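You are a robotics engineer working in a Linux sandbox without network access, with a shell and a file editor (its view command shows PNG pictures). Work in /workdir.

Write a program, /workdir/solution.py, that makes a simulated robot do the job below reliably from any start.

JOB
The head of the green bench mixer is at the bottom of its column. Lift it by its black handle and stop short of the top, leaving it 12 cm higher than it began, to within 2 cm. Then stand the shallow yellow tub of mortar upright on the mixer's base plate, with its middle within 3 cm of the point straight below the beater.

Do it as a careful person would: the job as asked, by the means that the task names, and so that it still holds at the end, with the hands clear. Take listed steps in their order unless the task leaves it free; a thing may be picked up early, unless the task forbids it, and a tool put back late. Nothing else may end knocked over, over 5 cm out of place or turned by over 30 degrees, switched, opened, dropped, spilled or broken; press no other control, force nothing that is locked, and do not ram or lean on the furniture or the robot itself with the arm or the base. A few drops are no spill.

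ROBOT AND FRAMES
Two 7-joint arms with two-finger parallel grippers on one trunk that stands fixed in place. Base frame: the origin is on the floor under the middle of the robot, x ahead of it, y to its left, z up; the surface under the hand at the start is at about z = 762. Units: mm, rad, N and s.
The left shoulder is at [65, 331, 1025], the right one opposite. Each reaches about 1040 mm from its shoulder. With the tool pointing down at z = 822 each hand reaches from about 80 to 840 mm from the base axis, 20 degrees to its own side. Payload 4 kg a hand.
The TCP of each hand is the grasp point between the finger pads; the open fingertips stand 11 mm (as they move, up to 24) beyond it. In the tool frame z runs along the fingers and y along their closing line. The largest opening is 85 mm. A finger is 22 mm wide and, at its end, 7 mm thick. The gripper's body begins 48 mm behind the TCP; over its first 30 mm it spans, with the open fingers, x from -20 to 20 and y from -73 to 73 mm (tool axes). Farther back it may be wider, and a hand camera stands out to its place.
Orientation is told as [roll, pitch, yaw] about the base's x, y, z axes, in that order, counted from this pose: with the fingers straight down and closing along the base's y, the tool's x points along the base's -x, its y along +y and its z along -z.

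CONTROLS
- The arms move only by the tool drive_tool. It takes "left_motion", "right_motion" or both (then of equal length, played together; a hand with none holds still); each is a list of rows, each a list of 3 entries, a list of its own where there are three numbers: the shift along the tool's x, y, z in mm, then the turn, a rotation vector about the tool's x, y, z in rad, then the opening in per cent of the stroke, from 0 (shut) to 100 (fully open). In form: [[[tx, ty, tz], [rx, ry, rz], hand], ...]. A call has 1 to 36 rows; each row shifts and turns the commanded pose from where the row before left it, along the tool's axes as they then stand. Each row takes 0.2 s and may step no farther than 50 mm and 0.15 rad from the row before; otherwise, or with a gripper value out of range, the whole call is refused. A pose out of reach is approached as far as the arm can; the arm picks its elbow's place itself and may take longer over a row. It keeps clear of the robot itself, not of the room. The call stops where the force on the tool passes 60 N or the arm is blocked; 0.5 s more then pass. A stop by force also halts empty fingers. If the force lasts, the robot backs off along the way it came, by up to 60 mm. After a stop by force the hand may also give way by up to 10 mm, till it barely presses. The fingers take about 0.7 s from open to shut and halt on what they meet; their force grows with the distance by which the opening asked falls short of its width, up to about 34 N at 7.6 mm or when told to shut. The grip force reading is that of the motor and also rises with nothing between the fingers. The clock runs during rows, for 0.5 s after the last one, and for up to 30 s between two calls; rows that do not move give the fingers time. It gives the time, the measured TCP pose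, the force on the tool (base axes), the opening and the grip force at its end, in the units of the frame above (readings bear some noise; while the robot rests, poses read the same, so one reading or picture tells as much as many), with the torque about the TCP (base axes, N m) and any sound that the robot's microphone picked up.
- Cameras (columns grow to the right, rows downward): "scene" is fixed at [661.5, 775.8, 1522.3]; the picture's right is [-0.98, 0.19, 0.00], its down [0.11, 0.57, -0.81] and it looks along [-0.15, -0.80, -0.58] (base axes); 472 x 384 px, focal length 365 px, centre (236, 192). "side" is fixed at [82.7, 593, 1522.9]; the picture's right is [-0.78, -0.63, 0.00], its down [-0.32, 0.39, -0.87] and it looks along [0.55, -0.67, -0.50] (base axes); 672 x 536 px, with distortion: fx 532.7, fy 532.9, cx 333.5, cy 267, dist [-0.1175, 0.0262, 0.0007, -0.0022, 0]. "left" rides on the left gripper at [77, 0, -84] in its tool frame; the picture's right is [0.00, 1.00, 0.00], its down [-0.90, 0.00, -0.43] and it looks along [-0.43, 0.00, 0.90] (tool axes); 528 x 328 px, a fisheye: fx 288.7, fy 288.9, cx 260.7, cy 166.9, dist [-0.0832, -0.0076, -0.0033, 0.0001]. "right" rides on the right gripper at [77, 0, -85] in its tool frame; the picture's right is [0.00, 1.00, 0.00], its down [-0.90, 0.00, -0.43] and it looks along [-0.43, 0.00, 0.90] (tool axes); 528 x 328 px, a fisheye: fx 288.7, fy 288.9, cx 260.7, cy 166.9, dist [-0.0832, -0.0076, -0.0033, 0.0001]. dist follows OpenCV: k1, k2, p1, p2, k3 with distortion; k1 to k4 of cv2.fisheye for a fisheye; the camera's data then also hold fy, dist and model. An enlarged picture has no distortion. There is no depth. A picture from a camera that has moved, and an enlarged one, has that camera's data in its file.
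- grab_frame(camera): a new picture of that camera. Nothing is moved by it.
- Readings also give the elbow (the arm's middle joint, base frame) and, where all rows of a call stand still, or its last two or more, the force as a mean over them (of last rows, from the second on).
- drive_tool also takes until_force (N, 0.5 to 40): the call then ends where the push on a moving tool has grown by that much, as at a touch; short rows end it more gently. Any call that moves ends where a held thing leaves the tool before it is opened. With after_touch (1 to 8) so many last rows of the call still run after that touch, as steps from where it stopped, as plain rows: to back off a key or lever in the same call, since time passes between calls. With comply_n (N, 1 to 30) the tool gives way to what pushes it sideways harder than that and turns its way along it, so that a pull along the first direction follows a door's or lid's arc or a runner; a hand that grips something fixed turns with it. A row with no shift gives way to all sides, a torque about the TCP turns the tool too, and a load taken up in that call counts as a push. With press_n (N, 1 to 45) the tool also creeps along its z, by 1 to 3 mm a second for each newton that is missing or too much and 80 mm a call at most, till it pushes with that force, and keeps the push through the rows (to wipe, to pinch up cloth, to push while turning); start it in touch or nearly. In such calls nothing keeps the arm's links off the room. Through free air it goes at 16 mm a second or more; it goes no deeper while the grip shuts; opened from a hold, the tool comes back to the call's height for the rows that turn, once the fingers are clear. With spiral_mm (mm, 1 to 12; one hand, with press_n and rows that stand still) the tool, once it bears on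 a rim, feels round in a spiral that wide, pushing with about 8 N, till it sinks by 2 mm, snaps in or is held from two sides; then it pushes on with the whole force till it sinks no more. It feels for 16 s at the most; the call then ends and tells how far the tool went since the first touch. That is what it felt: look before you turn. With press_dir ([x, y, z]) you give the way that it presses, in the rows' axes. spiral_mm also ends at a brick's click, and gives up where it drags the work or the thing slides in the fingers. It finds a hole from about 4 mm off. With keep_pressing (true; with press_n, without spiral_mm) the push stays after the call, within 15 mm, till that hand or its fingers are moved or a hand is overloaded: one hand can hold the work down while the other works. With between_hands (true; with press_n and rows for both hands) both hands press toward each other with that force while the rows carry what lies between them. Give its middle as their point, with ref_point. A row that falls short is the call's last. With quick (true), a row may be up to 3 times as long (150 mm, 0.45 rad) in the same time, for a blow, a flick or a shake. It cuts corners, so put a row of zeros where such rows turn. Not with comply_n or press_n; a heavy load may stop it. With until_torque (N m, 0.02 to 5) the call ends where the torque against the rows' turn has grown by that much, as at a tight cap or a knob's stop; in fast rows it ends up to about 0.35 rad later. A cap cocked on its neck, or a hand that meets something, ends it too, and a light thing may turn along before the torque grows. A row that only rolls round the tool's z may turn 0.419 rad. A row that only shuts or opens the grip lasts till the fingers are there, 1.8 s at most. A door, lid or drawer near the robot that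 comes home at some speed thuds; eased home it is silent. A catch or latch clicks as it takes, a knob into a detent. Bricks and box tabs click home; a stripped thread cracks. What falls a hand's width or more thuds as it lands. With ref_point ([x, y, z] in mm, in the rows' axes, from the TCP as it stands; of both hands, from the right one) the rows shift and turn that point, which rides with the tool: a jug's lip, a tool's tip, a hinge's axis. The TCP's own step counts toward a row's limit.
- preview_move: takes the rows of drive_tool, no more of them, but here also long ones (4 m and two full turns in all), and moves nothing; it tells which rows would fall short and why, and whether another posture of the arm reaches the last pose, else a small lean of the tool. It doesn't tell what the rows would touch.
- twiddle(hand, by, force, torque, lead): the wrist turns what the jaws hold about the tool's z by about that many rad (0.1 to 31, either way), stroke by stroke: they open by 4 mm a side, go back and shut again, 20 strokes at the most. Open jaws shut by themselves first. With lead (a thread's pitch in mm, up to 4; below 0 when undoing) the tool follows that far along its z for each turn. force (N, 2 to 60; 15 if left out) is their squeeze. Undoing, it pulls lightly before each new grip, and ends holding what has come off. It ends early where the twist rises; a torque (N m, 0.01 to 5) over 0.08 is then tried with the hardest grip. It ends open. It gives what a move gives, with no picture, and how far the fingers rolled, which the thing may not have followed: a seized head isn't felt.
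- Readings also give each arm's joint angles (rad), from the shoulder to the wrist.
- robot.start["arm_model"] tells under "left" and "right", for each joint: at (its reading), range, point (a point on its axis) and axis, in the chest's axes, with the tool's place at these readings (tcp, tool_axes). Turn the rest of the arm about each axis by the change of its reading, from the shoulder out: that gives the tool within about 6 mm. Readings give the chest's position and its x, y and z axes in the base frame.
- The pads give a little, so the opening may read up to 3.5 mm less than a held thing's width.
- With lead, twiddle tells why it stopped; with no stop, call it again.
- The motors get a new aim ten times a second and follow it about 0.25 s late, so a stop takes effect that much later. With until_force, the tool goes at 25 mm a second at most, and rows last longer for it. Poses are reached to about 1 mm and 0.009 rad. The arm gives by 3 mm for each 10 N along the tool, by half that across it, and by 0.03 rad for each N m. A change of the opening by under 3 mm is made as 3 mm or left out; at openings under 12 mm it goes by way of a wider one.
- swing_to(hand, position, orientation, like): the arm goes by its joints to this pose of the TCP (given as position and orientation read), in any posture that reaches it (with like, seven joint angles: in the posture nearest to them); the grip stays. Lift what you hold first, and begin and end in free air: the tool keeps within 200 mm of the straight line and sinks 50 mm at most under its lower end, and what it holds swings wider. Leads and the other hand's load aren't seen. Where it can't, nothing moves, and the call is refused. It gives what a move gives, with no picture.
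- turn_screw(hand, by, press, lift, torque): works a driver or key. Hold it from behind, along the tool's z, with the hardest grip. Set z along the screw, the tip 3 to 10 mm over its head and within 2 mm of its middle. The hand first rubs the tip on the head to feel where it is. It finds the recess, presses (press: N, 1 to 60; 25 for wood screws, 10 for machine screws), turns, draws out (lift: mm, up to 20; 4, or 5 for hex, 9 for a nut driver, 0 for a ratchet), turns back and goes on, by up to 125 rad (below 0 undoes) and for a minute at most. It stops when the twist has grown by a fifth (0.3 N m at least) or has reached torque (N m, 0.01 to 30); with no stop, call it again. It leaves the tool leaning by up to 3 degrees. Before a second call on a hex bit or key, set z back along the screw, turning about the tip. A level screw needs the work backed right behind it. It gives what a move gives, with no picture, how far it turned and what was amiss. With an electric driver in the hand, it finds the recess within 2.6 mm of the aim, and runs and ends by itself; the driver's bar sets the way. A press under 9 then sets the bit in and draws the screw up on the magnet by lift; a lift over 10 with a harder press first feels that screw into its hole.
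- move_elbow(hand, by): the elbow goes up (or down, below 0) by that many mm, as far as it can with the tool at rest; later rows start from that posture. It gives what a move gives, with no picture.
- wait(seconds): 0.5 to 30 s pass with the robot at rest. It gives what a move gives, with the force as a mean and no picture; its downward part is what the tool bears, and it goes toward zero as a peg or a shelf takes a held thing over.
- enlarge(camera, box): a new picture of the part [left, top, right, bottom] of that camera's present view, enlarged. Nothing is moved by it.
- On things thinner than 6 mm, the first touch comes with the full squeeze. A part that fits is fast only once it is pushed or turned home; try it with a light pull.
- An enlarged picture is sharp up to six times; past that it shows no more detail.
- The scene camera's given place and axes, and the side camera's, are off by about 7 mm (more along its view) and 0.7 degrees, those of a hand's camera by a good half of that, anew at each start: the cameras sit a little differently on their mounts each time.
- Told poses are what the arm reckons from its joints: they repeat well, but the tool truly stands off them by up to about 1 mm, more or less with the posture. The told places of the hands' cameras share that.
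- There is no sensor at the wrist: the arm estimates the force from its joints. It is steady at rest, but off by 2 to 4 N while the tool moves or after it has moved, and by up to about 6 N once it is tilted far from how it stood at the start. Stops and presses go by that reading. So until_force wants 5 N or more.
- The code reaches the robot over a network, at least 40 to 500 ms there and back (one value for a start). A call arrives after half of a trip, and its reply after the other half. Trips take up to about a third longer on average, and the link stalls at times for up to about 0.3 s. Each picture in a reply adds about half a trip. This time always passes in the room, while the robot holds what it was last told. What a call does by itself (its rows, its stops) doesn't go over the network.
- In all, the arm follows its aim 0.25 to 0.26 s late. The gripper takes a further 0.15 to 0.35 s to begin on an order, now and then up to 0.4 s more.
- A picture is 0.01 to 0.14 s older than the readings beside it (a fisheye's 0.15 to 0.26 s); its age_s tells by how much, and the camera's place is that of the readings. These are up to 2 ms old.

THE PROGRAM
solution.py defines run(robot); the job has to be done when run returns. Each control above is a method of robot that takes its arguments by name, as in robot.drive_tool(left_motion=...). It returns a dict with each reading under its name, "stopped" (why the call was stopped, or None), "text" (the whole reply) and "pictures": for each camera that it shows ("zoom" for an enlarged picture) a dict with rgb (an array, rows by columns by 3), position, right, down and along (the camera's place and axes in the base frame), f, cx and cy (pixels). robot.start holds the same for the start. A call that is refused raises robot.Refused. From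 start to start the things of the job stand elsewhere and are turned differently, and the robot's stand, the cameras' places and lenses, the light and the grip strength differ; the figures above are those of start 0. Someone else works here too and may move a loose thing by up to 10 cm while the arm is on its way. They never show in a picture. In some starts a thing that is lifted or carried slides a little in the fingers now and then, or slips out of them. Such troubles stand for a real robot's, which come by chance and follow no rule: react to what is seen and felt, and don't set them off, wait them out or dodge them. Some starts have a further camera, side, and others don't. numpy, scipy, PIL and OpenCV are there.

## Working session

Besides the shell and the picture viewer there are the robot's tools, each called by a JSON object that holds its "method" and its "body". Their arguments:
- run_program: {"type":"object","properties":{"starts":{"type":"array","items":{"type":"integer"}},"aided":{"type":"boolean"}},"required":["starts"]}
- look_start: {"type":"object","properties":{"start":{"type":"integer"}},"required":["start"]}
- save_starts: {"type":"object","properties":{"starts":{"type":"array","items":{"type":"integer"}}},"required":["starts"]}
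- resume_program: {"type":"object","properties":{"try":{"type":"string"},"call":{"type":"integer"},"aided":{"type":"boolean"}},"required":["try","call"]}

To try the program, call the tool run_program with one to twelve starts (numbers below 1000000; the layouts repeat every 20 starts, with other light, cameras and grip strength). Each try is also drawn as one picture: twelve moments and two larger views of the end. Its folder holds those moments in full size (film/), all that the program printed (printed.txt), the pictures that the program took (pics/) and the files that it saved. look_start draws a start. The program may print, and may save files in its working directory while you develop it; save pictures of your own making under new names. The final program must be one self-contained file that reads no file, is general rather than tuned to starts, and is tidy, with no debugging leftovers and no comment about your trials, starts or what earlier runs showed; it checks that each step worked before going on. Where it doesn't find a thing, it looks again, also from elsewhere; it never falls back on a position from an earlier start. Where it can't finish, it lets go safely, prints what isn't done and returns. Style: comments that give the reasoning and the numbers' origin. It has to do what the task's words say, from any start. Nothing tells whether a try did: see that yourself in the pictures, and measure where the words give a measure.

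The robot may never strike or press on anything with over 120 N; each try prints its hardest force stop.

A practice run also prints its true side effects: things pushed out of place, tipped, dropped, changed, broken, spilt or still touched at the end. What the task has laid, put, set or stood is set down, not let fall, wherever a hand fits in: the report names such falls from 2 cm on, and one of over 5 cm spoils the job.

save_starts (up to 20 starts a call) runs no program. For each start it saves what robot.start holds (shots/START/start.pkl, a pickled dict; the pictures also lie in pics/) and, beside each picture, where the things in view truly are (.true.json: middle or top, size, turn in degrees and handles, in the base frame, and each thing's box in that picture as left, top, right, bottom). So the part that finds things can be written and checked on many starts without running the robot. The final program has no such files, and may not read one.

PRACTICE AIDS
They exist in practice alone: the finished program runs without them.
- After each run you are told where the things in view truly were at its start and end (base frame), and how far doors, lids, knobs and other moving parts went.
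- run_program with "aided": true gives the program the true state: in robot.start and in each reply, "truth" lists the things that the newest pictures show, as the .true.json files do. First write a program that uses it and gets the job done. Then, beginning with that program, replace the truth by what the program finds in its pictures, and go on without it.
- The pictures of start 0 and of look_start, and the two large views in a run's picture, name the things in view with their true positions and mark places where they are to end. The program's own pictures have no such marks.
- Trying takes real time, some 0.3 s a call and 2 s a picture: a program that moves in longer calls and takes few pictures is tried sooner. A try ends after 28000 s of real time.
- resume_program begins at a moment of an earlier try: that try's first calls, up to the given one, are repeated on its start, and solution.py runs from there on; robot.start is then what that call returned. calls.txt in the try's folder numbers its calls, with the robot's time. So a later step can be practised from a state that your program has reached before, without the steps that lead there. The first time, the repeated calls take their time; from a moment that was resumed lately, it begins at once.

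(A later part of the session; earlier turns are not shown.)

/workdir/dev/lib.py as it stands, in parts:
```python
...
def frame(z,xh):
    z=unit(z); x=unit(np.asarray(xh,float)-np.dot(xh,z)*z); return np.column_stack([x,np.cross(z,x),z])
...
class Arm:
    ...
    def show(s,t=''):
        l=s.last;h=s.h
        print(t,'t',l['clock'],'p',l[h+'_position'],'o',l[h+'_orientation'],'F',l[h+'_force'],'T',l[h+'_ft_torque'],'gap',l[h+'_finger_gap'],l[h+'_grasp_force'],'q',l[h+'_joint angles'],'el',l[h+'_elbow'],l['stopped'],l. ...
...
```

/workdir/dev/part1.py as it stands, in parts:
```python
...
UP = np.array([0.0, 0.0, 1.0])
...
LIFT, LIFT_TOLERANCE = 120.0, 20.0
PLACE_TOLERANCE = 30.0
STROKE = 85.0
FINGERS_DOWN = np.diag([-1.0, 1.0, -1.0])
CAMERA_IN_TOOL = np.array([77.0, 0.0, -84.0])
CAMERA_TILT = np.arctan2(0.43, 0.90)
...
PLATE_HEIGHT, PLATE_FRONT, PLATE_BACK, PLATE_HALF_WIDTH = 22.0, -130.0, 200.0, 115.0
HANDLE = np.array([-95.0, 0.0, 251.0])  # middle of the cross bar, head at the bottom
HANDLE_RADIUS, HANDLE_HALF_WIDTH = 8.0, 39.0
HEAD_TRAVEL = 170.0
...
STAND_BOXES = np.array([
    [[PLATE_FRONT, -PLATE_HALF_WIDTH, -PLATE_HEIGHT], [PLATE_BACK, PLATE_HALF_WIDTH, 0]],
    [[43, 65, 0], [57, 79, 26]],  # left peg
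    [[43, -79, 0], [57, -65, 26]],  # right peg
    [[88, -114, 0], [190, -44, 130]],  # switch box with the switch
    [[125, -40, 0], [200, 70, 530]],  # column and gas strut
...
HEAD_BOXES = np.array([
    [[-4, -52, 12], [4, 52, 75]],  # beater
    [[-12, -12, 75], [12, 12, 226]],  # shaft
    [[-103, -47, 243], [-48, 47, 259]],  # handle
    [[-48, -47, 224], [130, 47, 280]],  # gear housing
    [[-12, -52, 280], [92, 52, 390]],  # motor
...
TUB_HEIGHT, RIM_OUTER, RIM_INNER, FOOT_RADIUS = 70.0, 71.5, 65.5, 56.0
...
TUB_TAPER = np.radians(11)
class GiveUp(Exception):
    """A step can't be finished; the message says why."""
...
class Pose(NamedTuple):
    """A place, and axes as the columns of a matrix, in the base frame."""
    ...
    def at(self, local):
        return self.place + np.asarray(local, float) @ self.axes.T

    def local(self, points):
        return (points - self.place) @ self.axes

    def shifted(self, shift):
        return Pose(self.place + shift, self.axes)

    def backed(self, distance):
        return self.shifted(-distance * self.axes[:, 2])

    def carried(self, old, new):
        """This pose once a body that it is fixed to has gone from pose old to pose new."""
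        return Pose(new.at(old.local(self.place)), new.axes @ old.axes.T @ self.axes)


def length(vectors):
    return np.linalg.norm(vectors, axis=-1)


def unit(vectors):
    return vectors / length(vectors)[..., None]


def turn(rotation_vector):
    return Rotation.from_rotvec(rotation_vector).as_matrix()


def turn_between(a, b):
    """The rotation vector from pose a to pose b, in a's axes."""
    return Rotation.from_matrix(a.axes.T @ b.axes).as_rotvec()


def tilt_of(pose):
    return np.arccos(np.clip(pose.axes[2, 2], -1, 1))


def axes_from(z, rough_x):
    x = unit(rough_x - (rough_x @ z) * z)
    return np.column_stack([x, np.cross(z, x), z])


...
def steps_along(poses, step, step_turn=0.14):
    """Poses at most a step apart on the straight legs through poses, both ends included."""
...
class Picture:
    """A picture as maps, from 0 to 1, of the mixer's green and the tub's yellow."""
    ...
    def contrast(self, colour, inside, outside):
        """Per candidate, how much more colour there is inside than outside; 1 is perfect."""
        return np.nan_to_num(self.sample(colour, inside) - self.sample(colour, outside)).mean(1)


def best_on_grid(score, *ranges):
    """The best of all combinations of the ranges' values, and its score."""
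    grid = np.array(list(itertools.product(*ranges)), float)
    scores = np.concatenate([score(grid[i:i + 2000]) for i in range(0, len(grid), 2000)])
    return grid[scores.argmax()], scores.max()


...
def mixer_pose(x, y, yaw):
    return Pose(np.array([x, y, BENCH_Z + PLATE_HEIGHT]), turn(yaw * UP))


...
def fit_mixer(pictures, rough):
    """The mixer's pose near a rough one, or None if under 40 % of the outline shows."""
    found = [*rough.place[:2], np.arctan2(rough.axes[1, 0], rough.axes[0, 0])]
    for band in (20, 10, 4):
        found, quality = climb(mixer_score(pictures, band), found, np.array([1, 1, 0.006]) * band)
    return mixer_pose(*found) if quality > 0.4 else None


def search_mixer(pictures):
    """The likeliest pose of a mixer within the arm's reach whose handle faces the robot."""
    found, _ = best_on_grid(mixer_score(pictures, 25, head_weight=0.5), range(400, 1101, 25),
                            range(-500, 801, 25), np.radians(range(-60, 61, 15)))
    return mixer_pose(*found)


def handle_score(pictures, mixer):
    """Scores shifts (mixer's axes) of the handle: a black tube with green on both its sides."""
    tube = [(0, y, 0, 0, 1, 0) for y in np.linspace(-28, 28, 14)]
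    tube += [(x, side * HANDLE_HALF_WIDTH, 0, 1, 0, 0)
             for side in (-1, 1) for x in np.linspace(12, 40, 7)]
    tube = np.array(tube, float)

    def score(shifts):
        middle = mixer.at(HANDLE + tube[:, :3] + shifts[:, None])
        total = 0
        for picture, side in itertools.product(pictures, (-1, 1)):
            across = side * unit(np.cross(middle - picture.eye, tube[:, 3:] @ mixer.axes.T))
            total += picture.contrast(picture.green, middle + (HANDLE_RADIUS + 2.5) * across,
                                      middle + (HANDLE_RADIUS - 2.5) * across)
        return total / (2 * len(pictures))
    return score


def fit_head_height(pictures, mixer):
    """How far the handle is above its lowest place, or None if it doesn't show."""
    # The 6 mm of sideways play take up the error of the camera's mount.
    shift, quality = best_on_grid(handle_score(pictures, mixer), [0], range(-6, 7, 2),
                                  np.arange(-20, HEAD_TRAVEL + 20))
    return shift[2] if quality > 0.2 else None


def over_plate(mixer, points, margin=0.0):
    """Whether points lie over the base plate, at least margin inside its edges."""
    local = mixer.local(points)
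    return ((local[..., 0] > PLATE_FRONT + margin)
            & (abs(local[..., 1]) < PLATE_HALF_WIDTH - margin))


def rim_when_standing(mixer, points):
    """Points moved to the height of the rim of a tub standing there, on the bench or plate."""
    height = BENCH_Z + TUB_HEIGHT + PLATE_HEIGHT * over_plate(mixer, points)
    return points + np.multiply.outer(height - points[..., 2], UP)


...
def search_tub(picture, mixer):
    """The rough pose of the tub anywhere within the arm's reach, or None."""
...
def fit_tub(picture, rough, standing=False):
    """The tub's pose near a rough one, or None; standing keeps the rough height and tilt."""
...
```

```bash
cd /workdir; cat > dev/part2.py <<'E'


# ---------------------------------------------------------------- planning

# Spheres (x, y, z, radius in the tool frame) that enclose the hand, measured in pictures.
HAND_SPHERES = np.array([
    [0, 16, 8, 13], [0, -16, 8, 13], [0, 25, -25, 19], [0, -25, -25, 19],  # fingers
    [0, 45, -55, 22], [0, -45, -55, 22], [0, 0, -85, 38], [-50, 0, -105, 20],  # gripper
    [83, 0, -96, 19], [58, 28, -158, 22], [58, -28, -158, 22],  # cameras
    [0, 0, -125, 42], [0, 0, -170, 42], [0, 0, -215, 42], [0, 0, -260, 44], [0, 0, -310, 55],
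])
WANTED_CLEARANCE = 25.0  # about three times the error of the mixer's measured place

# The tub is too wide for the jaws, so they take its wall, leaning along the rim to keep the
# wrist in front of the raised head. Lean and depth leave the fingertips 6 mm above the mortar.
RIM_LEAN, RIM_DEPTH = np.radians(30), 9.0
# Under the beater the grip is at the tub's left, so that the hand's camera passes the beater.
PLACING_SIDE = np.radians(103)
# The tub travels with its foot this far over the plate: clear of the 5 mm bolt heads, yet low.
CARRY_HEIGHT = 14.0
LINE_UP_X = -70.0  # it comes in from here, ahead of the beater and the pegs


def clearance(mixer, head_height, path):
    """The least distance between the hand and the mixer along a path of tool poses."""
    boxes = np.concatenate([STAND_BOXES, HEAD_BOXES + head_height * UP])
    centres = np.array([pose.at(HAND_SPHERES[:, :3]) for pose in steps_along(path, 15, 0.08)])
    centres = mixer.local(centres)[:, :, None]
    distances = length(centres - np.clip(centres, boxes[:, 0], boxes[:, 1]))
    return (distances - HAND_SPHERES[:, 3:]).min()


def viewing_pose(eye, target, camera_side):
    """The tool pose that puts the hand's camera at eye, looking at target."""
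    view = axes_from(unit(target - eye), camera_side)
    axes = view @ turn([0, CAMERA_TILT, 0])
    return Pose(eye - axes @ CAMERA_IN_TOOL, axes)


def handle_grip(mixer, head_height):
    """Jaws across the bar, sloping 40 degrees: the lower finger gets under the bar, and the
    wrist stays far enough from the shoulder to be reached."""
    slope = np.radians(40)
    axes = axes_from(np.array([np.cos(slope), 0, -np.sin(slope)]), np.array([0.0, -1, 0]))
    return Pose(mixer.at(HANDLE + head_height * UP), mixer.axes @ axes)


def rim_grip(tub):
    """The tool pose with the pads flat on the tub's wall, on the side of the tub's x axis."""
    up_wall = np.array([np.sin(TUB_TAPER), 0, np.cos(TUB_TAPER)])
    along_rim = np.array([0.0, 1, 0])
    axes = axes_from(-up_wall * np.cos(RIM_LEAN) - along_rim * np.sin(RIM_LEAN), -along_rim)
    rim = np.array([(RIM_INNER + RIM_OUTER) / 2, 0, 0])
    return Pose(tub.at(rim - RIM_DEPTH * up_wall), tub.axes @ axes)


def carrying_route(mixer, tub):
    """The tub's poses from just above where it stands to just above its goal."""
    height = TUB_HEIGHT + CARRY_HEIGHT
    level, final = axes_from(UP, tub.axes[:, 0]), mixer.axes @ turn(PLACING_SIDE * UP)
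    x, y, _ = mixer.local(tub.place)
    route = [Pose(mixer.at([x, y, height]), level)]
    if abs(y) > 20:
        if x > LINE_UP_X + 10:
            route.append(Pose(mixer.at([LINE_UP_X, y, height]), level))
        route.append(Pose(mixer.at([LINE_UP_X, 0, height]), final))
    return route + [Pose(mixer.at([0, 0, height]), final)]


# ---------------------------------------------------------------- moving

class Arm:
    """One arm, driven by poses in the base frame."""

    def __init__(self, robot, side):
        self.robot, self.side, self.reading = robot, side, robot.start
        # Rows add to the commanded pose, which differs from the measured one under load.
        self.aim = self.pose
        self.opening = STROKE

    @property
    def pose(self):
        rotation = Rotation.from_euler("xyz", self.reading[f"{self.side}_orientation"])
        return Pose(np.array(self.reading[f"{self.side}_position"], float),
                    rotation.as_matrix() @ FINGERS_DOWN)

    @property
    def gap(self):
        return self.reading[f"{self.side}_finger_gap"]

    def motion(self, poses):
        rows = [[a.local(b.place).tolist(), turn_between(a, b).tolist(),
                 100 * self.opening / STROKE] for a, b in zip(poses, poses[1:])]
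        return {f"{self.side}_motion": rows}

    def reaches(self, path):
        reply = self.robot.preview_move(**self.motion([self.aim, *path]))
        return "fall short" not in reply["text"]

    def move(self, *path, step=35.0, **options):
        """Drives through the poses, step mm a row. Tells whether it got to the end."""
        poses = steps_along([self.aim, *path], step, min(0.14, step / 200))
        for first in range(0, len(poses) - 1, 36):
            self.reading = self.robot.drive_tool(**self.motion(poses[first:first + 37]), **options)
            if self.reading["stopped"] or "out of reach" in self.reading["text"]:
                self.aim = self.pose
                return False
        self.aim = poses[-1]
        return True

    def ease(self, target, force=12.0, step=5.0):
        """Moves slowly, and stops where the push has grown by force."""
        return self.move(target, step=step, until_force=force)

    def swing(self, target, like):
        angles = Rotation.from_matrix(target.axes @ FINGERS_DOWN).as_euler("xyz")
        try:
            self.reading = self.robot.swing_to(hand=self.side, position=target.place.tolist(),
                                               orientation=angles.tolist(), like=like)
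        except self.robot.Refused:
            return False
        self.aim = self.pose if self.reading["stopped"] else target
        return not self.reading["stopped"]

    def set_jaws(self, opening):
        self.opening = opening
        self.move(self.aim, self.aim)

    def look(self):
        # The picture is up to 0.26 s older than the camera's pose, so come to rest first.
        self.reading = self.robot.wait(seconds=0.5)
        return take_picture(self.robot, self.side)


def take_picture(robot, camera):
    return Picture(robot.grab_frame(camera=camera)["pictures"][camera])


# ---------------------------------------------------------------- the job

# A posture with the elbow out to the left: away from the other arm, and with the wrist bent
# throughout the job, so that it never has to pass through its straight, singular position.
ELBOW_OUT = [-1.3, 0.5, -1.7, 1.4, 0.5, 1.5, 2.3]
LEFT_SHOULDER = np.array([65.0, 331.0, 1025.0])
HANDLE_OPENING, RIM_OPENING = 48.0, 34.0  # about 15 mm to spare on either side
STANDOFF = 85.0  # the hand looks once more from this far before a grip
ATTEMPTS = 8


class Job:
    def __init__(self, robot):
        self.robot = robot
        self.arm = Arm(robot, "left")
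        self.mixer = None
        self.plate_views = []
        self.head_height = 0.0
        self.tub_guess = None
        self.engaged = False  # the fingers are around the handle or the tub's wall
        self.bearing_tub = False
        self.head_done = self.tub_done = False

    def do(self):
        self.clear_right_arm()
        self.find_mixer()
        for _ in range(3):
            if not self.head_done:
                self.raise_head()
            if not self.tub_done:
                self.place_tub()
            self.inspect()
            if self.head_done and self.tub_done:
                return
        raise GiveUp("the last look doesn't confirm the result")

    def clear_right_arm(self):
        """Takes the idle hand level to the front of its own shoulder."""
        idle = Arm(self.robot, "right")
        excess = idle.pose.place[1] + LEFT_SHOULDER[1]
        if excess > 30:
            idle.move(idle.pose.shifted([0, -excess, 0]))

    def travel(self, target):
        """Moves through free air, by way of the space before the mixer if straight is too close."""
        def drawn_back(pose):
            # From here the hand can turn any way 140 mm before the handle, over the bench's things.
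            x, y, z = self.mixer.local(pose.place)
            return Pose(self.mixer.at([min(x, -240), y, max(z, 220)]), pose.axes)

        def room(path):
            return clearance(self.mixer, self.head_height, path)

        here = self.arm.aim
        enough = min(WANTED_CLEARANCE, room([here]), room([target])) - 5
        for path in ([target], [drawn_back(here), target], [drawn_back(target), target],
                     [drawn_back(here), drawn_back(target), target]):
            if room([here, *path]) >= enough and self.arm.reaches(path):
                return self.arm.move(*path)
        return False

    def let_go(self, opening):
        """Opens the jaws and draws the fingers straight back."""
        if self.arm.opening != opening:
            self.arm.set_jaws(opening)
        away = self.arm.aim.backed(STANDOFF)
        if not (self.arm.ease(away) or self.arm.ease(away)):
            raise GiveUp("the hand can't draw back")
        self.engaged = False

    def find_mixer(self):
        """Looks where the first pictures suggest the mixer, and failing that all around."""
        pictures = self.robot.start["pictures"]
        eye = self.arm.pose.place + 35 * UP
        targets = [search_mixer([Picture(pictures["scene"]), Picture(pictures["left"])]).place]
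        targets += [eye + turn(bearing * UP) @ [500, 0, -500] for bearing in (0, -0.6, 0.6)]
        for target in targets:
            pose = viewing_pose(eye, target + 60 * UP, -UP)
            if not self.arm.swing(pose, ELBOW_OUT):
                self.arm.move(pose)
            picture = self.arm.look()
            self.mixer = fit_mixer([picture], search_mixer([picture]))
            if self.mixer:
                self.plate_views.append(picture)
                self.tub_guess = search_tub(picture, self.mixer)
                return
        raise GiveUp("the mixer wasn't found")

    def refine_mixer(self, picture):
        """The error of the camera's mount averages out over views with the hand turned."""
        refined = fit_mixer(self.plate_views + [picture], self.mixer)
        if refined:
            self.plate_views.append(picture)
            self.mixer = refined

    # Step one: the head.

    def measure_head(self):
        """Sees the head's height from just before the handle, or else from farther back."""
        for distance in (STANDOFF, STANDOFF + 40, STANDOFF + 80):
            self.travel(handle_grip(self.mixer, self.head_height).backed(distance))
            picture = self.arm.look()
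            if len(self.plate_views) == 1:
                self.refine_mixer(picture)
            height = fit_head_height(picture, self.mixer)
            if height is not None:
                return height
        raise GiveUp("the mixer's handle wasn't found")

    def raise_head(self):
        arm = self.arm
        arm.opening = HANDLE_OPENING
        seen = self.measure_head()
        # A small difference from the known height is the camera's error. It is the same in
        # the later views, which are taken from the same place relative to the handle.
        error = seen - self.head_height if abs(seen - self.head_height) < 12 else 0.0
        for _ in range(ATTEMPTS):
            self.head_height = seen - error
            if abs(self.head_height - LIFT) < LIFT_TOLERANCE / 2.5:
                self.head_done = True
                return
            grip = handle_grip(self.mixer, self.head_height)
            if not self.travel(grip.backed(STANDOFF / 2)):
                raise GiveUp("the mixer's handle can't be reached")
            self.engaged = True
            if arm.ease(grip):
                arm.set_jaws(0)
                if abs(arm.gap - 2 * HANDLE_RADIUS) < 7:
                    before = arm.pose.place[2]
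                    # The gas strut leaves about 10 N to lift; three times that is a jam.
                    arm.ease(arm.aim.shifted((LIFT - self.head_height) * UP), force=30)
                    self.head_height += arm.pose.place[2] - before
            self.let_go(HANDLE_OPENING)
            seen = self.measure_head()
        raise GiveUp("the head doesn't come to the asked height")

    # Step two: the tub.

    def tub_whereabouts(self):
        """Places to look at: the last known one, what other cameras see, then all around."""
        if self.tub_guess:
            yield self.tub_guess.place
        for camera in ("scene", "side", "right"):
            if camera in self.robot.start["pictures"]:
                tub = search_tub(take_picture(self.robot, camera), self.mixer)
                if tub:
                    yield tub.place
        for x, y in ((-100, -200), (-100, 0), (-300, 0), (-300, -250), (-100, 200)):
            yield self.mixer.at([x, y, TUB_HEIGHT])

    def see_tub(self, picture):
        """The pose of the tub where it rests, or None."""
        rough = search_tub(picture, self.mixer)
        tub = rough and fit_tub(picture, rough)
        if tub:
            # Unless it is plainly propped on something, the known height is the better one.
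            standing = Pose(rim_when_standing(self.mixer, tub.place), np.eye(3))
            if tilt_of(tub) < np.radians(4) and length(standing.place - tub.place) < 14:
                tub = fit_tub(picture, standing, standing=True) or standing
            self.tub_guess = tub
        return tub

    def find_tub(self):
        for place in self.tub_whereabouts():
            # From 330 mm above, the view is wide enough for a tub that was moved by 10 cm.
            x, y, z = self.mixer.local(place)
            eye = self.mixer.at([min(x - 80, -230), y, z + 330])
            self.travel(viewing_pose(eye, place, UP))
            picture = self.arm.look()
            tub = self.see_tub(picture)
            if tub:
                if len(self.plate_views) == 2:
                    self.refine_mixer(picture)
                return tub
        raise GiveUp("the tub wasn't found")

    def choose_side(self, tub, blocked):
        """Turns the tub's frame to the side to grip: in reach, clear of the mixer, unlike the
        sides found blocked, and otherwise with the hand leaning toward its own shoulder."""
        options = []
        for side in np.radians(range(0, 360, 10)):
            turned = Pose(tub.place, axes_from(tub.axes[:, 2], turn(side * UP)[:, 0]))
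            grip = rim_grip(turned)
            path = [grip.backed(STANDOFF), grip, *map(rim_grip, carrying_route(self.mixer, turned))]
            leaning = unit(grip.axes[:2, 2]) @ unit((grip.place - LEFT_SHOULDER)[:2])
            merit = (min(clearance(self.mixer, self.head_height, path), WANTED_CLEARANCE)
                     + 20 * leaning - 20 * sum(turned.axes[:, 0] @ b > 0.95 for b in blocked))
            options.append((merit, turned, path))
        for _, turned, path in sorted(options, key=lambda option: -option[0]):
            if clearance(self.mixer, self.head_height, path) > 0 and self.arm.reaches(path):
                return turned
        raise GiveUp("no grip on the tub is free and in reach")

    def grip_tub(self, tub, blocked):
        """Takes the tub by its wall. Gives its pose, or None if it has to be sought again."""
        arm = self.arm
        tub = self.choose_side(tub, blocked)
        side = tub.axes[:, 0]
        if not self.travel(rim_grip(tub).backed(STANDOFF)):
            blocked.append(side)
            return None
        # Someone may move the tub at any time: look before going down and before shutting.
        seen = self.see_tub(arm.look())
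        if not seen or length(seen.place - tub.place) > 20:
            return None
        tub = Pose(seen.place, axes_from(seen.axes[:, 2], side))
        self.engaged = True
        arrived = arm.ease(rim_grip(tub).backed(55)) and arm.ease(rim_grip(tub))
        seen = fit_tub(arm.look(), tub)
        if seen and length(seen.place - tub.place) < 12:
            if arrived:
                arm.set_jaws(0)
                if self.pinches_wall():
                    return tub
            else:
                blocked.append(side)
        self.let_go(RIM_OPENING)
        return None

    def pinches_wall(self):
        """The rim reads about 7 mm between the pads, empty jaws close to 0."""
        return 1.5 < self.arm.gap < 16

    def can_stand(self, tub):
        """Whether the tub, lowered from here, would rest flat and not on the plate's edge."""
        return (over_plate(self.mixer, tub.place, FOOT_RADIUS - 10)
                or not over_plate(self.mixer, tub.place, -FOOT_RADIUS))

    def carry_tub(self, tub):
        """Carries the gripped tub toward its goal, and sets it down there, or sooner if it has
        slid. Its pose in the fingers is seen anew after each short leg, to keep it level."""
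        arm = self.arm
        # The tub still rests at a known height, which shows the camera's error in height.
        seen = fit_tub(arm.look(), tub) or tub
        correction = (tub.place[2] - seen.place[2]) * UP
        tub, hand = seen.shifted(correction), arm.pose
        self.bearing_tub = True
        for stop in steps_along(carrying_route(self.mixer, tub), 75, 0.5):
            arrived = arm.ease(hand.carried(tub, stop), force=15)
            picture = arm.look()
            tub, hand = tub.carried(hand, arm.pose), arm.pose
            seen = fit_tub(picture, tub.shifted(-correction))
            if seen:
                tub = seen.shifted(correction)
            if not (arrived and self.pinches_wall()):
                break
            # A sound hold sags by some 5 degrees; the pads reach 33 mm down the wall.
            firm = rim_grip(tub)
            slid = (length(firm.place - hand.place) > 15
                    or length(turn_between(firm, hand)) > np.radians(14))
            if (slid or not seen) and self.can_stand(tub):
                break
        self.tub_guess = tub
        if self.pinches_wall():
            # Aiming 3 mm low lets the support take the weight before the jaws open.
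            rest = Pose(rim_when_standing(self.mixer, tub.place) - 3 * UP,
                        axes_from(UP, tub.axes[:, 0]))
            arm.ease(hand.carried(tub, rest), step=2)
        self.bearing_tub = False
        self.let_go(RIM_OPENING)

    def stands_at_goal(self, tub, mixer, tolerance):
        off = mixer.local(tub.place) - TUB_HEIGHT * UP
        return length(off[:2]) < tolerance and abs(off[2]) < 14 and tilt_of(tub) < np.radians(4)

    def place_tub(self):
        self.arm.opening = RIM_OPENING
        blocked = []
        for _ in range(ATTEMPTS):
            tub = self.find_tub()
            if self.stands_at_goal(tub, self.mixer, PLACE_TOLERANCE * 0.6):
                self.tub_done = True
                return
            tub = self.grip_tub(tub, blocked)
            if tub:
                self.carry_tub(tub)
        raise GiveUp("the tub couldn't be brought under the beater")

    # The end.

    def inspect(self):
        """Stands clear and measures the head and the tub against the plate in one picture."""
        self.arm.opening = STROKE
        for y in (30, -40, 90):
            eye, target = self.mixer.at([[-260, y, 520], [-30, 0, 170]])
            self.travel(viewing_pose(eye, target, UP))
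            picture = self.arm.look()
            mixer = fit_mixer([picture], self.mixer) or self.mixer
            height, tub = fit_head_height(picture, mixer), self.see_tub(picture)
            if height is not None and tub:
                print(f"Seen: the head {height:.0f} mm up, the tub "
                      f"{length(mixer.local(tub.place)[:2]):.0f} mm from below the beater.")
                self.head_height = height
                self.head_done = abs(height - LIFT) < LIFT_TOLERANCE * 0.75
                self.tub_done = self.stands_at_goal(tub, mixer, PLACE_TOLERANCE * 0.75)
                return
        self.head_done, self.tub_done = height is not None, False

    def stop_safely(self):
        """Lowers a held tub until it rests, and lets go of whatever is held."""
        try:
            if self.bearing_tub:
                self.arm.ease(self.arm.aim.shifted(-(PLATE_HEIGHT + CARRY_HEIGHT + 5) * UP), step=2)
            if self.engaged:
                self.let_go(RIM_OPENING)
        except (GiveUp, self.robot.Refused) as reason:
            print(f"The hand is not clear: {reason}")


def run(robot):
    job = Job(robot)
    try:
        job.do()
        print("Done: the head is raised and the tub stands under the beater.")
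    except (GiveUp, robot.Refused) as reason:
        job.stop_safely()
        steps = {"raising the head": job.head_done, "placing the tub": job.tub_done}
        print(f"Not done: {' and '.join(s for s, done in steps.items() if not done)} ({reason}).")
E
python3 - <<'E'
s=open('dev/part1.py').read()
i=s.index('def handle_score('); j=s.index('def over_plate(')
s=s[:i]+'''def fit_head_height(picture, mixer):
    """How far the handle is above its lowest place, or None if it doesn't show. It is sought
    as a U of black tube with green beside it."""
    tube = [(0, y, 0, 0, 1, 0) for y in np.linspace(-28, 28, 14)]  # places and directions
    tube += [(x, side * HANDLE_HALF_WIDTH, 0, 1, 0, 0)
             for side in (-1, 1) for x in np.linspace(12, 40, 7)]
    tube = np.array(tube, float)

    def score(shifts):
        middle = mixer.at(HANDLE + tube[:, :3] + shifts[:, None])
        across = unit(np.cross(middle - picture.eye, tube[:, 3:] @ mixer.axes.T))
        middle, across = np.hstack([middle, middle]), np.hstack([across, -across])
        return picture.contrast(picture.green, middle + (HANDLE_RADIUS + 2.5) * across,
                                middle + (HANDLE_RADIUS - 2.5) * across)

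    # The 8 mm of sideways play take up the error of the camera's mount.
    shift, quality = best_on_grid(score, [0], range(-8, 9, 2), np.arange(-20, HEAD_TRAVEL + 20))
    return shift[2] if quality > 0.2 else None


'''+s[j:]
open('dev/part1.py','w').write(s)
E
cat > dev/harness.py <<'E'


import pickle as _pk, sys as _sys
_run=run
class _Proxy:
    def __init__(s,r): s.r=r; s.start=r.start; s.Refused=r.Refused; s.f=open('log.txt','w'); s.n=0
    def __getattr__(s,name):
        def call(**k):
            st=[]; f=_sys._getframe(1)
            while f and f.f_code.co_name!='do': st.append(f.f_code.co_name); f=f.f_back
            who='<'.join(x for x in st[:5] if x not in('move','take_picture','place_tub','w'))
            if name in _HOOK: _HOOK[name](s,who,k)
            r=getattr(s.r,name)(**k); s.n+=1; o=f'{s.n} {name[:5]} {who}'
            if name in('drive_tool','swing_to'):
                o+=f" t={r['clock']} p={r['left_position']} F={r['left_force']} gap={r['left_finger_gap']} q={np.round(r['left_joint angles'],1).tolist()}".replace(', ',',')
            o+=' '+'|'.join(l for l in r['text'].split('\n') if not l.startswith(('left_','right_','chest','clock','left joints','right joints','taken','every row','truth')))[:300]
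            if name=='grab_frame':
                p=dict(r['pictures'][k['camera']]); p['truth']=r.get('truth'); p['who']=who; _pk.dump(p,open(f'p{s.n:03d}.pkl','wb'))
                o+=' '.join(f"TRUE {t['centre']} tilt {t['tilt']}" if 'tilt' in t else f"HEAD {t['now']}" for t in (r.get('truth') or []) if t['name'] in('mortar tub','mixer head'))
            if name!='wait' and not(name=='preview_move' and 'every row' in r['text']): s.log(o)
            return r
        return call
    def log(s,o): s.f.write(o+'\n'); s.f.flush()
_HOOK={}
def run(robot):
    P=_Proxy(robot); g=globals()
    def wrap(n):
        f=g[n]
        def w(*a,**k):
            r=f(*a,**k); P.log(f'     {n} '+(f'{r.place.round(1)} tilt {np.degrees(tilt_of(r)):.1f} yaw {np.degrees(np.arctan2(r.axes[1,0],r.axes[0,0])):.1f}' if isinstance(r,Pose) else str(r))); return r
        g[n]=w
    for n in('fit_mixer','fit_tub','fit_head_height'): wrap(n)
    _run(P)
E
cat > dev/plan_test.py <<'E'
exec(open('dev/part1.py').read()+open('dev/part2.py').read())
M=mixer_pose(790,220,0)
for az in (90,95,100,103,110,115):
    t=Pose(M.at([0,0,84]),turn(np.radians(az)*UP)); g=rim_grip(t); gl=g.carried(t,Pose(t.place,t.axes@turn([0,.08,0])))
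    print(az,[round(clearance(M,120,p)) for p in ([g],[gl],[g.shifted(-14*UP),g.shifted(-14*UP).backed(85)],[gl.shifted(-14*UP),gl.shifted(-14*UP).backed(85)])])
g=handle_grip(M,0); print('handle',[round(clearance(M,0,[g.backed(d)])) for d in(0,42,85)])
class A: 
    def reaches(s,p): return True
J=Job.__new__(Job); J.mixer=M; J.head_height=120; J.arm=A()
def other(path):
    c=M.local(np.array([p.at(HAND_SPHERES[:,:3]) for p in steps_along(path,10)]))
    pail=np.hypot(np.maximum(length(c[...,:2]-[-390,-190])-83,0),np.maximum(c[...,2]-98,0))
    heat=length(c-np.clip(c,[-35,-530,-22],[95,-310,230]))
    return (np.minimum(pail,heat)-HAND_SPHERES[:,3]).min()
print('     '+''.join(f'{v:>12}' for v in range(-310,21,40)))
for u in range(-300,101,40):
    o=f'{u:5}'
    for v in range(-310,21,40):
        P=np.array([u,v])
        if length(P-[-390,-190])<152 or length(P-np.clip(P,[-35,-530],[95,-310]))<72 or (u>0 and v>-180): o+=' '*12; continue
        try:
            t=J.choose_side(Pose(rim_when_standing(M,M.at([u,v,0])),np.eye(3)),[]); g=rim_grip(t); path=[g.backed(85),g,*map(rim_grip,carrying_route(M,t))]
            o+=f"{np.degrees(np.arctan2(t.axes[1,0],t.axes[0,0])):5.0f}/{clearance(M,120,path):2.0f}/{min(99,other(path)):3.0f}"
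        except GiveUp: o+='        none'
    print(o)
E
python3 dev/plan_test.py
```

```text
90 [2, 2, 6, 8]
95 [4, 5, 8, 10]
100 [7, 8, 11, 12]
103 [8, 9, 12, 14]
110 [11, 12, 14, 16]
115 [12, 14, 16, 18]
handle [-13, 14, 54]
             -310        -270        -230        -190        -150        -110         -70         -30          10
 -300                                                                                      100/ 8/ 89  100/ 8/ 99
 -260   70/ 8/-14   70/ 8/-14                                       90/ 8/ 44   90/ 8/ 76  100/ 8/ 99  100/ 8/ 99
 -220   70/ 8/  5   80/ 8/-10   80/ 8/  3   80/ 8/ 28   90/ 8/ 38   90/ 8/ 70  100/ 8/ 89  100/ 8/ 99  100/ 8/ 99
 -180   80/ 8/ 25   80/ 8/ 25   80/ 8/ 36   90/ 8/ 35   90/ 8/ 61   90/ 8/ 92  100/ 8/ 99  100/ 8/ 99  100/ 8/ 99
 -140   80/ 8/ 59   80/ 8/ 60   80/ 8/ 70   90/ 8/ 66   90/ 8/ 88   90/ 8/ 99  100/ 8/ 99  100/ 8/ 99  100/ 8/ 99
 -100               80/ 8/ 90   80/ 8/ 99   90/ 8/ 98   90/ 8/ 99   90/ 8/ 99  100/ 8/ 99  100/ 8/ 99  100/ 8/ 99
  -60                           90/ 8/ 99   90/ 8/ 99   90/ 8/ 99  100/ 8/ 99  100/ 8/ 99  100/ 8/ 99  110/ 8/ 99
  -20                           90/ 8/ 90   90/ 8/ 99  120/ 8/ 99  120/ 8/ 99  120/ 8/ 99  110/ 8/ 99  110/ 8/ 99
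   20                           90/ 8/ 90  100/ 8/ 99                                                            
   60                          100/ 8/ 84  110/ 8/ 99                                                            
  100                          100/ 8/ 84  120/ 8/ 99                                                            
```

```bash
cd /workdir; python3 - <<'E'
s=open('dev/part2.py').read()
s=s.replace("""# Under the beater the grip is at the tub's left, so that the hand's camera passes the beater.
PLACING_SIDE = np.radians(103)
""","""# Under the beater the grip is at the tub's front left, and the tub stops 5 mm short: that keeps
# the hand's camera and knuckles about 2 cm from the beater.
PLACING_SIDE, PLACING_X = np.radians(118), -5.0
""").replace("mixer.at([0, 0, height]), final)","mixer.at([PLACING_X, 0, height]), final)").replace("LINE_UP_X = -70.0","LINE_UP_X = -55.0")
open('dev/part2.py','w').write(s)
E
python3 dev/plan_test.py | tail -12; cat dev/part1.py dev/part2.py dev/harness.py > solution.py
```

```text
             -310        -270        -230        -190        -150        -110         -70         -30          10
 -300                                                                                      100/18/ 89  100/18/ 99
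 -260   70/18/-14   70/18/-14                                       90/18/ 44   90/18/ 76  100/18/ 99  100/18/ 99
 -220   70/18/  5   80/18/-10   80/18/  3   80/18/ 28   90/18/ 38   90/18/ 70  100/18/ 89  100/18/ 99  100/18/ 99
 -180   80/18/ 25   80/18/ 25   80/18/ 36   90/18/ 35   90/18/ 61   90/18/ 92  100/18/ 99  100/18/ 99  100/18/ 99
 -140   80/18/ 59   80/18/ 60   80/18/ 70  100/18/ 46  100/18/ 66  100/18/ 93  100/18/ 99  100/18/ 99  100/18/ 99
 -100               80/18/ 90   80/18/ 99   90/16/ 98   90/16/ 99   90/18/ 99  100/18/ 99  100/18/ 99  100/18/ 99
  -60                           90/18/ 99   90/16/ 99  100/16/ 99  100/18/ 99  100/18/ 99  100/18/ 99  110/18/ 99
  -20                           90/18/ 90   90/16/ 99  120/16/ 99  130/18/ 99  130/18/ 99  120/18/ 99  110/18/ 99
   20                           90/18/ 90  110/16/ 99                                                            
   60                          100/18/ 84  120/16/ 99                                                            
  100                          110/18/ 77  130/18/ 85                                                            
```

{"method": "run_program", "body": {"starts": [2,5,8,23], "aided": true}}

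```text
start 2: the program ran to its end; ended at 97 s after 64 calls; force stops 0; side effects: none; picture: runs/007_start2/film.png
truly, at the start (base frame, mm): mixer head middle [895.0, 221.0, 1061.0], slid to 0.0 (shut 0.0, open 170.0); mortar tub middle [811.0, 23.0, 797.0], turned 161.0 degrees; mixer's base plate top [840.0, 220.0, 784.0], turned -90.0 degrees; measuring jug middle [430.0, -180.0, 834.0], turned -70.0 degrees
truly, at the end (base frame, mm): mixer head middle [895.0, 221.0, 1180.0], slid to 118.8 (shut 0.0, open 170.0); mortar tub middle [835.0, 228.0, 819.0], turned -171.0 degrees; mixer's base plate top [840.0, 220.0, 784.0], turned -90.0 degrees; beater middle [840.0, 220.0, 1040.0], turned to 0.0 degrees (shut 0.0, open 360.0); bench scale middle [470.0, 250.0, 771.0], turned -90.0 degrees
truly, parts that move: mixer head slides from 0 (shut) to 170 (open) mm: 0 at the start, 0 to 118.8 on the way, 118.8 at the end; beater turns from 0 (shut) to 360 (open) degrees: 0 at the start, 0 to 0 on the way, 0 at the end; mixer switch turns from -8 (shut) to 8 (open) degrees: -8 at the start, -8 to -8 on the way, -8 at the end; bench scale tare button slides from 0 (shut) to 2 (open) mm: -0 at the start, -0 to -0 on the way, -0 at the end; dial turns from 0 (shut) to 355 (open) degrees: 0 at the start, 0 to 0 on the way, 0 at the end; fan heater heat dial turns from 0 (shut) to 120 (open) degrees: 0 at the start, 0 to 0 on the way, 0 at the end; sanding drawer slides from 0 (shut) to 330 (open) mm: 0 at the start, 0 to 0 on the way, 0 at the end
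Seen: the head 121 mm up, the tub 7 mm from below the beater.
Done: the head is raised and the tub stands under the beater.

start 5: the program ran to its end; ended at 122 s after 72 calls; force stops 0; side effects: none; picture: runs/007_start5/film.png
truly, at the start (base frame, mm): mixer head middle [895.0, 220.0, 1061.0], slid to 0.0 (shut 0.0, open 170.0); mortar tub middle [714.0, 25.0, 797.0], turned 107.0 degrees; mixer's base plate top [840.0, 220.0, 784.0], turned -90.0 degrees; measuring jug middle [430.0, -180.0, 834.0], turned -70.0 degrees
truly, at the end (base frame, mm): mixer head middle [895.0, 220.0, 1172.0], slid to 111.3 (shut 0.0, open 170.0); mortar tub middle [833.0, 203.0, 819.0], turned 126.0 degrees; mixer's base plate top [840.0, 220.0, 784.0], turned -90.0 degrees; beater middle [840.0, 220.0, 1032.0], turned to 0.0 degrees (shut 0.0, open 360.0); bench scale middle [470.0, 250.0, 771.0], turned -90.0 degrees
truly, parts that move: mixer head slides from 0 (shut) to 170 (open) mm: 0 at the start, 0 to 111.3 on the way, 111.3 at the end; beater turns from 0 (shut) to 360 (open) degrees: 0 at the start, 0 to 0 on the way, 0 at the end; mixer switch turns from -8 (shut) to 8 (open) degrees: -8 at the start, -8 to -8 on the way, -8 at the end; bench scale tare button slides from 0 (shut) to 2 (open) mm: -0 at the start, -0 to -0 on the way, -0 at the end; dial turns from 0 (shut) to 355 (open) degrees: 0 at the start, 0 to 0 on the way, 0 at the end; fan heater heat dial turns from 0 (shut) to 120 (open) degrees: 0 at the start, 0 to 0 on the way, 0 at the end; sanding drawer slides from 0 (shut) to 330 (open) mm: 0 at the start, 0 to 0 on the way, 0 at the end
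Seen: the head 121 mm up, the tub 8 mm from below the beater.
Done: the head is raised and the tub stands under the beater.

start 8: the program ran to its end; ended at 23 s after 16 calls; force stops 0; side effects: none; picture: runs/007_start8/film.png
truly, at the start (base frame, mm): mixer head middle [845.0, 220.0, 1061.0], slid to 0.0 (shut 0.0, open 170.0); mortar tub middle [646.0, 34.0, 797.0], turned 90.0 degrees; mixer's base plate top [790.0, 220.0, 784.0], turned -90.0 degrees; measuring jug middle [380.0, -180.0, 834.0], turned -70.0 degrees
truly, at the end (base frame, mm): mixer head middle [845.0, 220.0, 1061.0], slid to 0.0 (shut 0.0, open 170.0); mortar tub middle [646.0, 34.0, 797.0], turned 90.0 degrees; mixer's base plate top [790.0, 220.0, 784.0], turned -90.0 degrees; beater middle [790.0, 220.0, 921.0], turned to 0.0 degrees (shut 0.0, open 360.0); bench scale middle [420.0, 250.0, 771.0], turned -90.0 degrees; mixing pail middle [400.0, 30.0, 822.0], turned -90.0 degrees; bench scale tare button middle [334.0, 195.0, 781.0], slid to -0.0 (shut 0.0, open 2.0)
truly, parts that move: mixer head slides from 0 (shut) to 170 (open) mm: 0 at the start, 0 to 0 on the way, 0 at the end; beater turns from 0 (shut) to 360 (open) degrees: 0 at the start, 0 to 0 on the way, 0 at the end; mixer switch turns from -8 (shut) to 8 (open) degrees: -8 at the start, -8 to -8 on the way, -8 at the end; bench scale tare button slides from 0 (shut) to 2 (open) mm: -0 at the start, -0 to -0 on the way, -0 at the end
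Not done: raising the head and placing the tub (the mixer's handle wasn't found).

start 23: the program ran to its end; ended at 88 s after 60 calls; force stops 0; side effects: none; picture: runs/007_start23/film.png
truly, at the start (base frame, mm): mixer head middle [795.0, 221.0, 1061.0], slid to 0.0 (shut 0.0, open 170.0); mortar tub middle [651.0, 36.0, 797.0], turned 94.0 degrees; mixer's base plate top [740.0, 220.0, 784.0], turned -90.0 degrees; measuring jug middle [330.0, -180.0, 834.0], turned -70.0 degrees; patched panel middle [360.0, -447.0, 769.0], turned -90.0 degrees; skimmed sample panel middle [545.0, -200.0, 769.0], turned -90.0 degrees; brick middle [625.0, -395.0, 794.0], turned 0.0 degrees; fan heater heat dial middle [770.0, -265.0, 996.0], turned to 0.0 degrees (shut 0.0, open 120.0)
truly, at the end (base frame, mm): mixer head middle [795.0, 221.0, 1180.0], slid to 119.1 (shut 0.0, open 170.0); mortar tub middle [741.0, 225.0, 819.0], turned 119.0 degrees; mixer's base plate top [740.0, 220.0, 784.0], turned -90.0 degrees; beater middle [740.0, 220.0, 1040.0], turned to 0.0 degrees (shut 0.0, open 360.0); measuring jug middle [330.0, -180.0, 834.0], turned -70.0 degrees; patched panel middle [360.0, -447.0, 769.0], turned -90.0 degrees; skimmed sample panel middle [545.0, -200.0, 769.0], turned -90.0 degrees; brick middle [625.0, -395.0, 794.0], turned 0.0 degrees; fan heater heat dial middle [770.0, -265.0, 996.0], turned to 0.0 degrees (shut 0.0, open 120.0); bench scale middle [370.0, 250.0, 771.0], turned -90.0 degrees
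truly, parts that move: mixer head slides from 0 (shut) to 170 (open) mm: 0 at the start, 0 to 119.1 on the way, 119.1 at the end; fan heater heat dial turns from 0 (shut) to 120 (open) degrees: 0 at the start, 0 to 0 on the way, 0 at the end; beater turns from 0 (shut) to 360 (open) degrees: 0 at the start, 0 to 0 on the way, 0 at the end; mixer switch turns from -8 (shut) to 8 (open) degrees: -8 at the start, -8 to -8 on the way, -8 at the end; bench scale tare button slides from 0 (shut) to 2 (open) mm: -0 at the start, -0 to -0 on the way, -0 at the end; dial turns from 0 (shut) to 355 (open) degrees: 0 at the start, 0 to 0 on the way, 0 at the end
Seen: the head 125 mm up, the tub 11 mm from below the beater.
Done: the head is raised and the tub stands under the beater.
```

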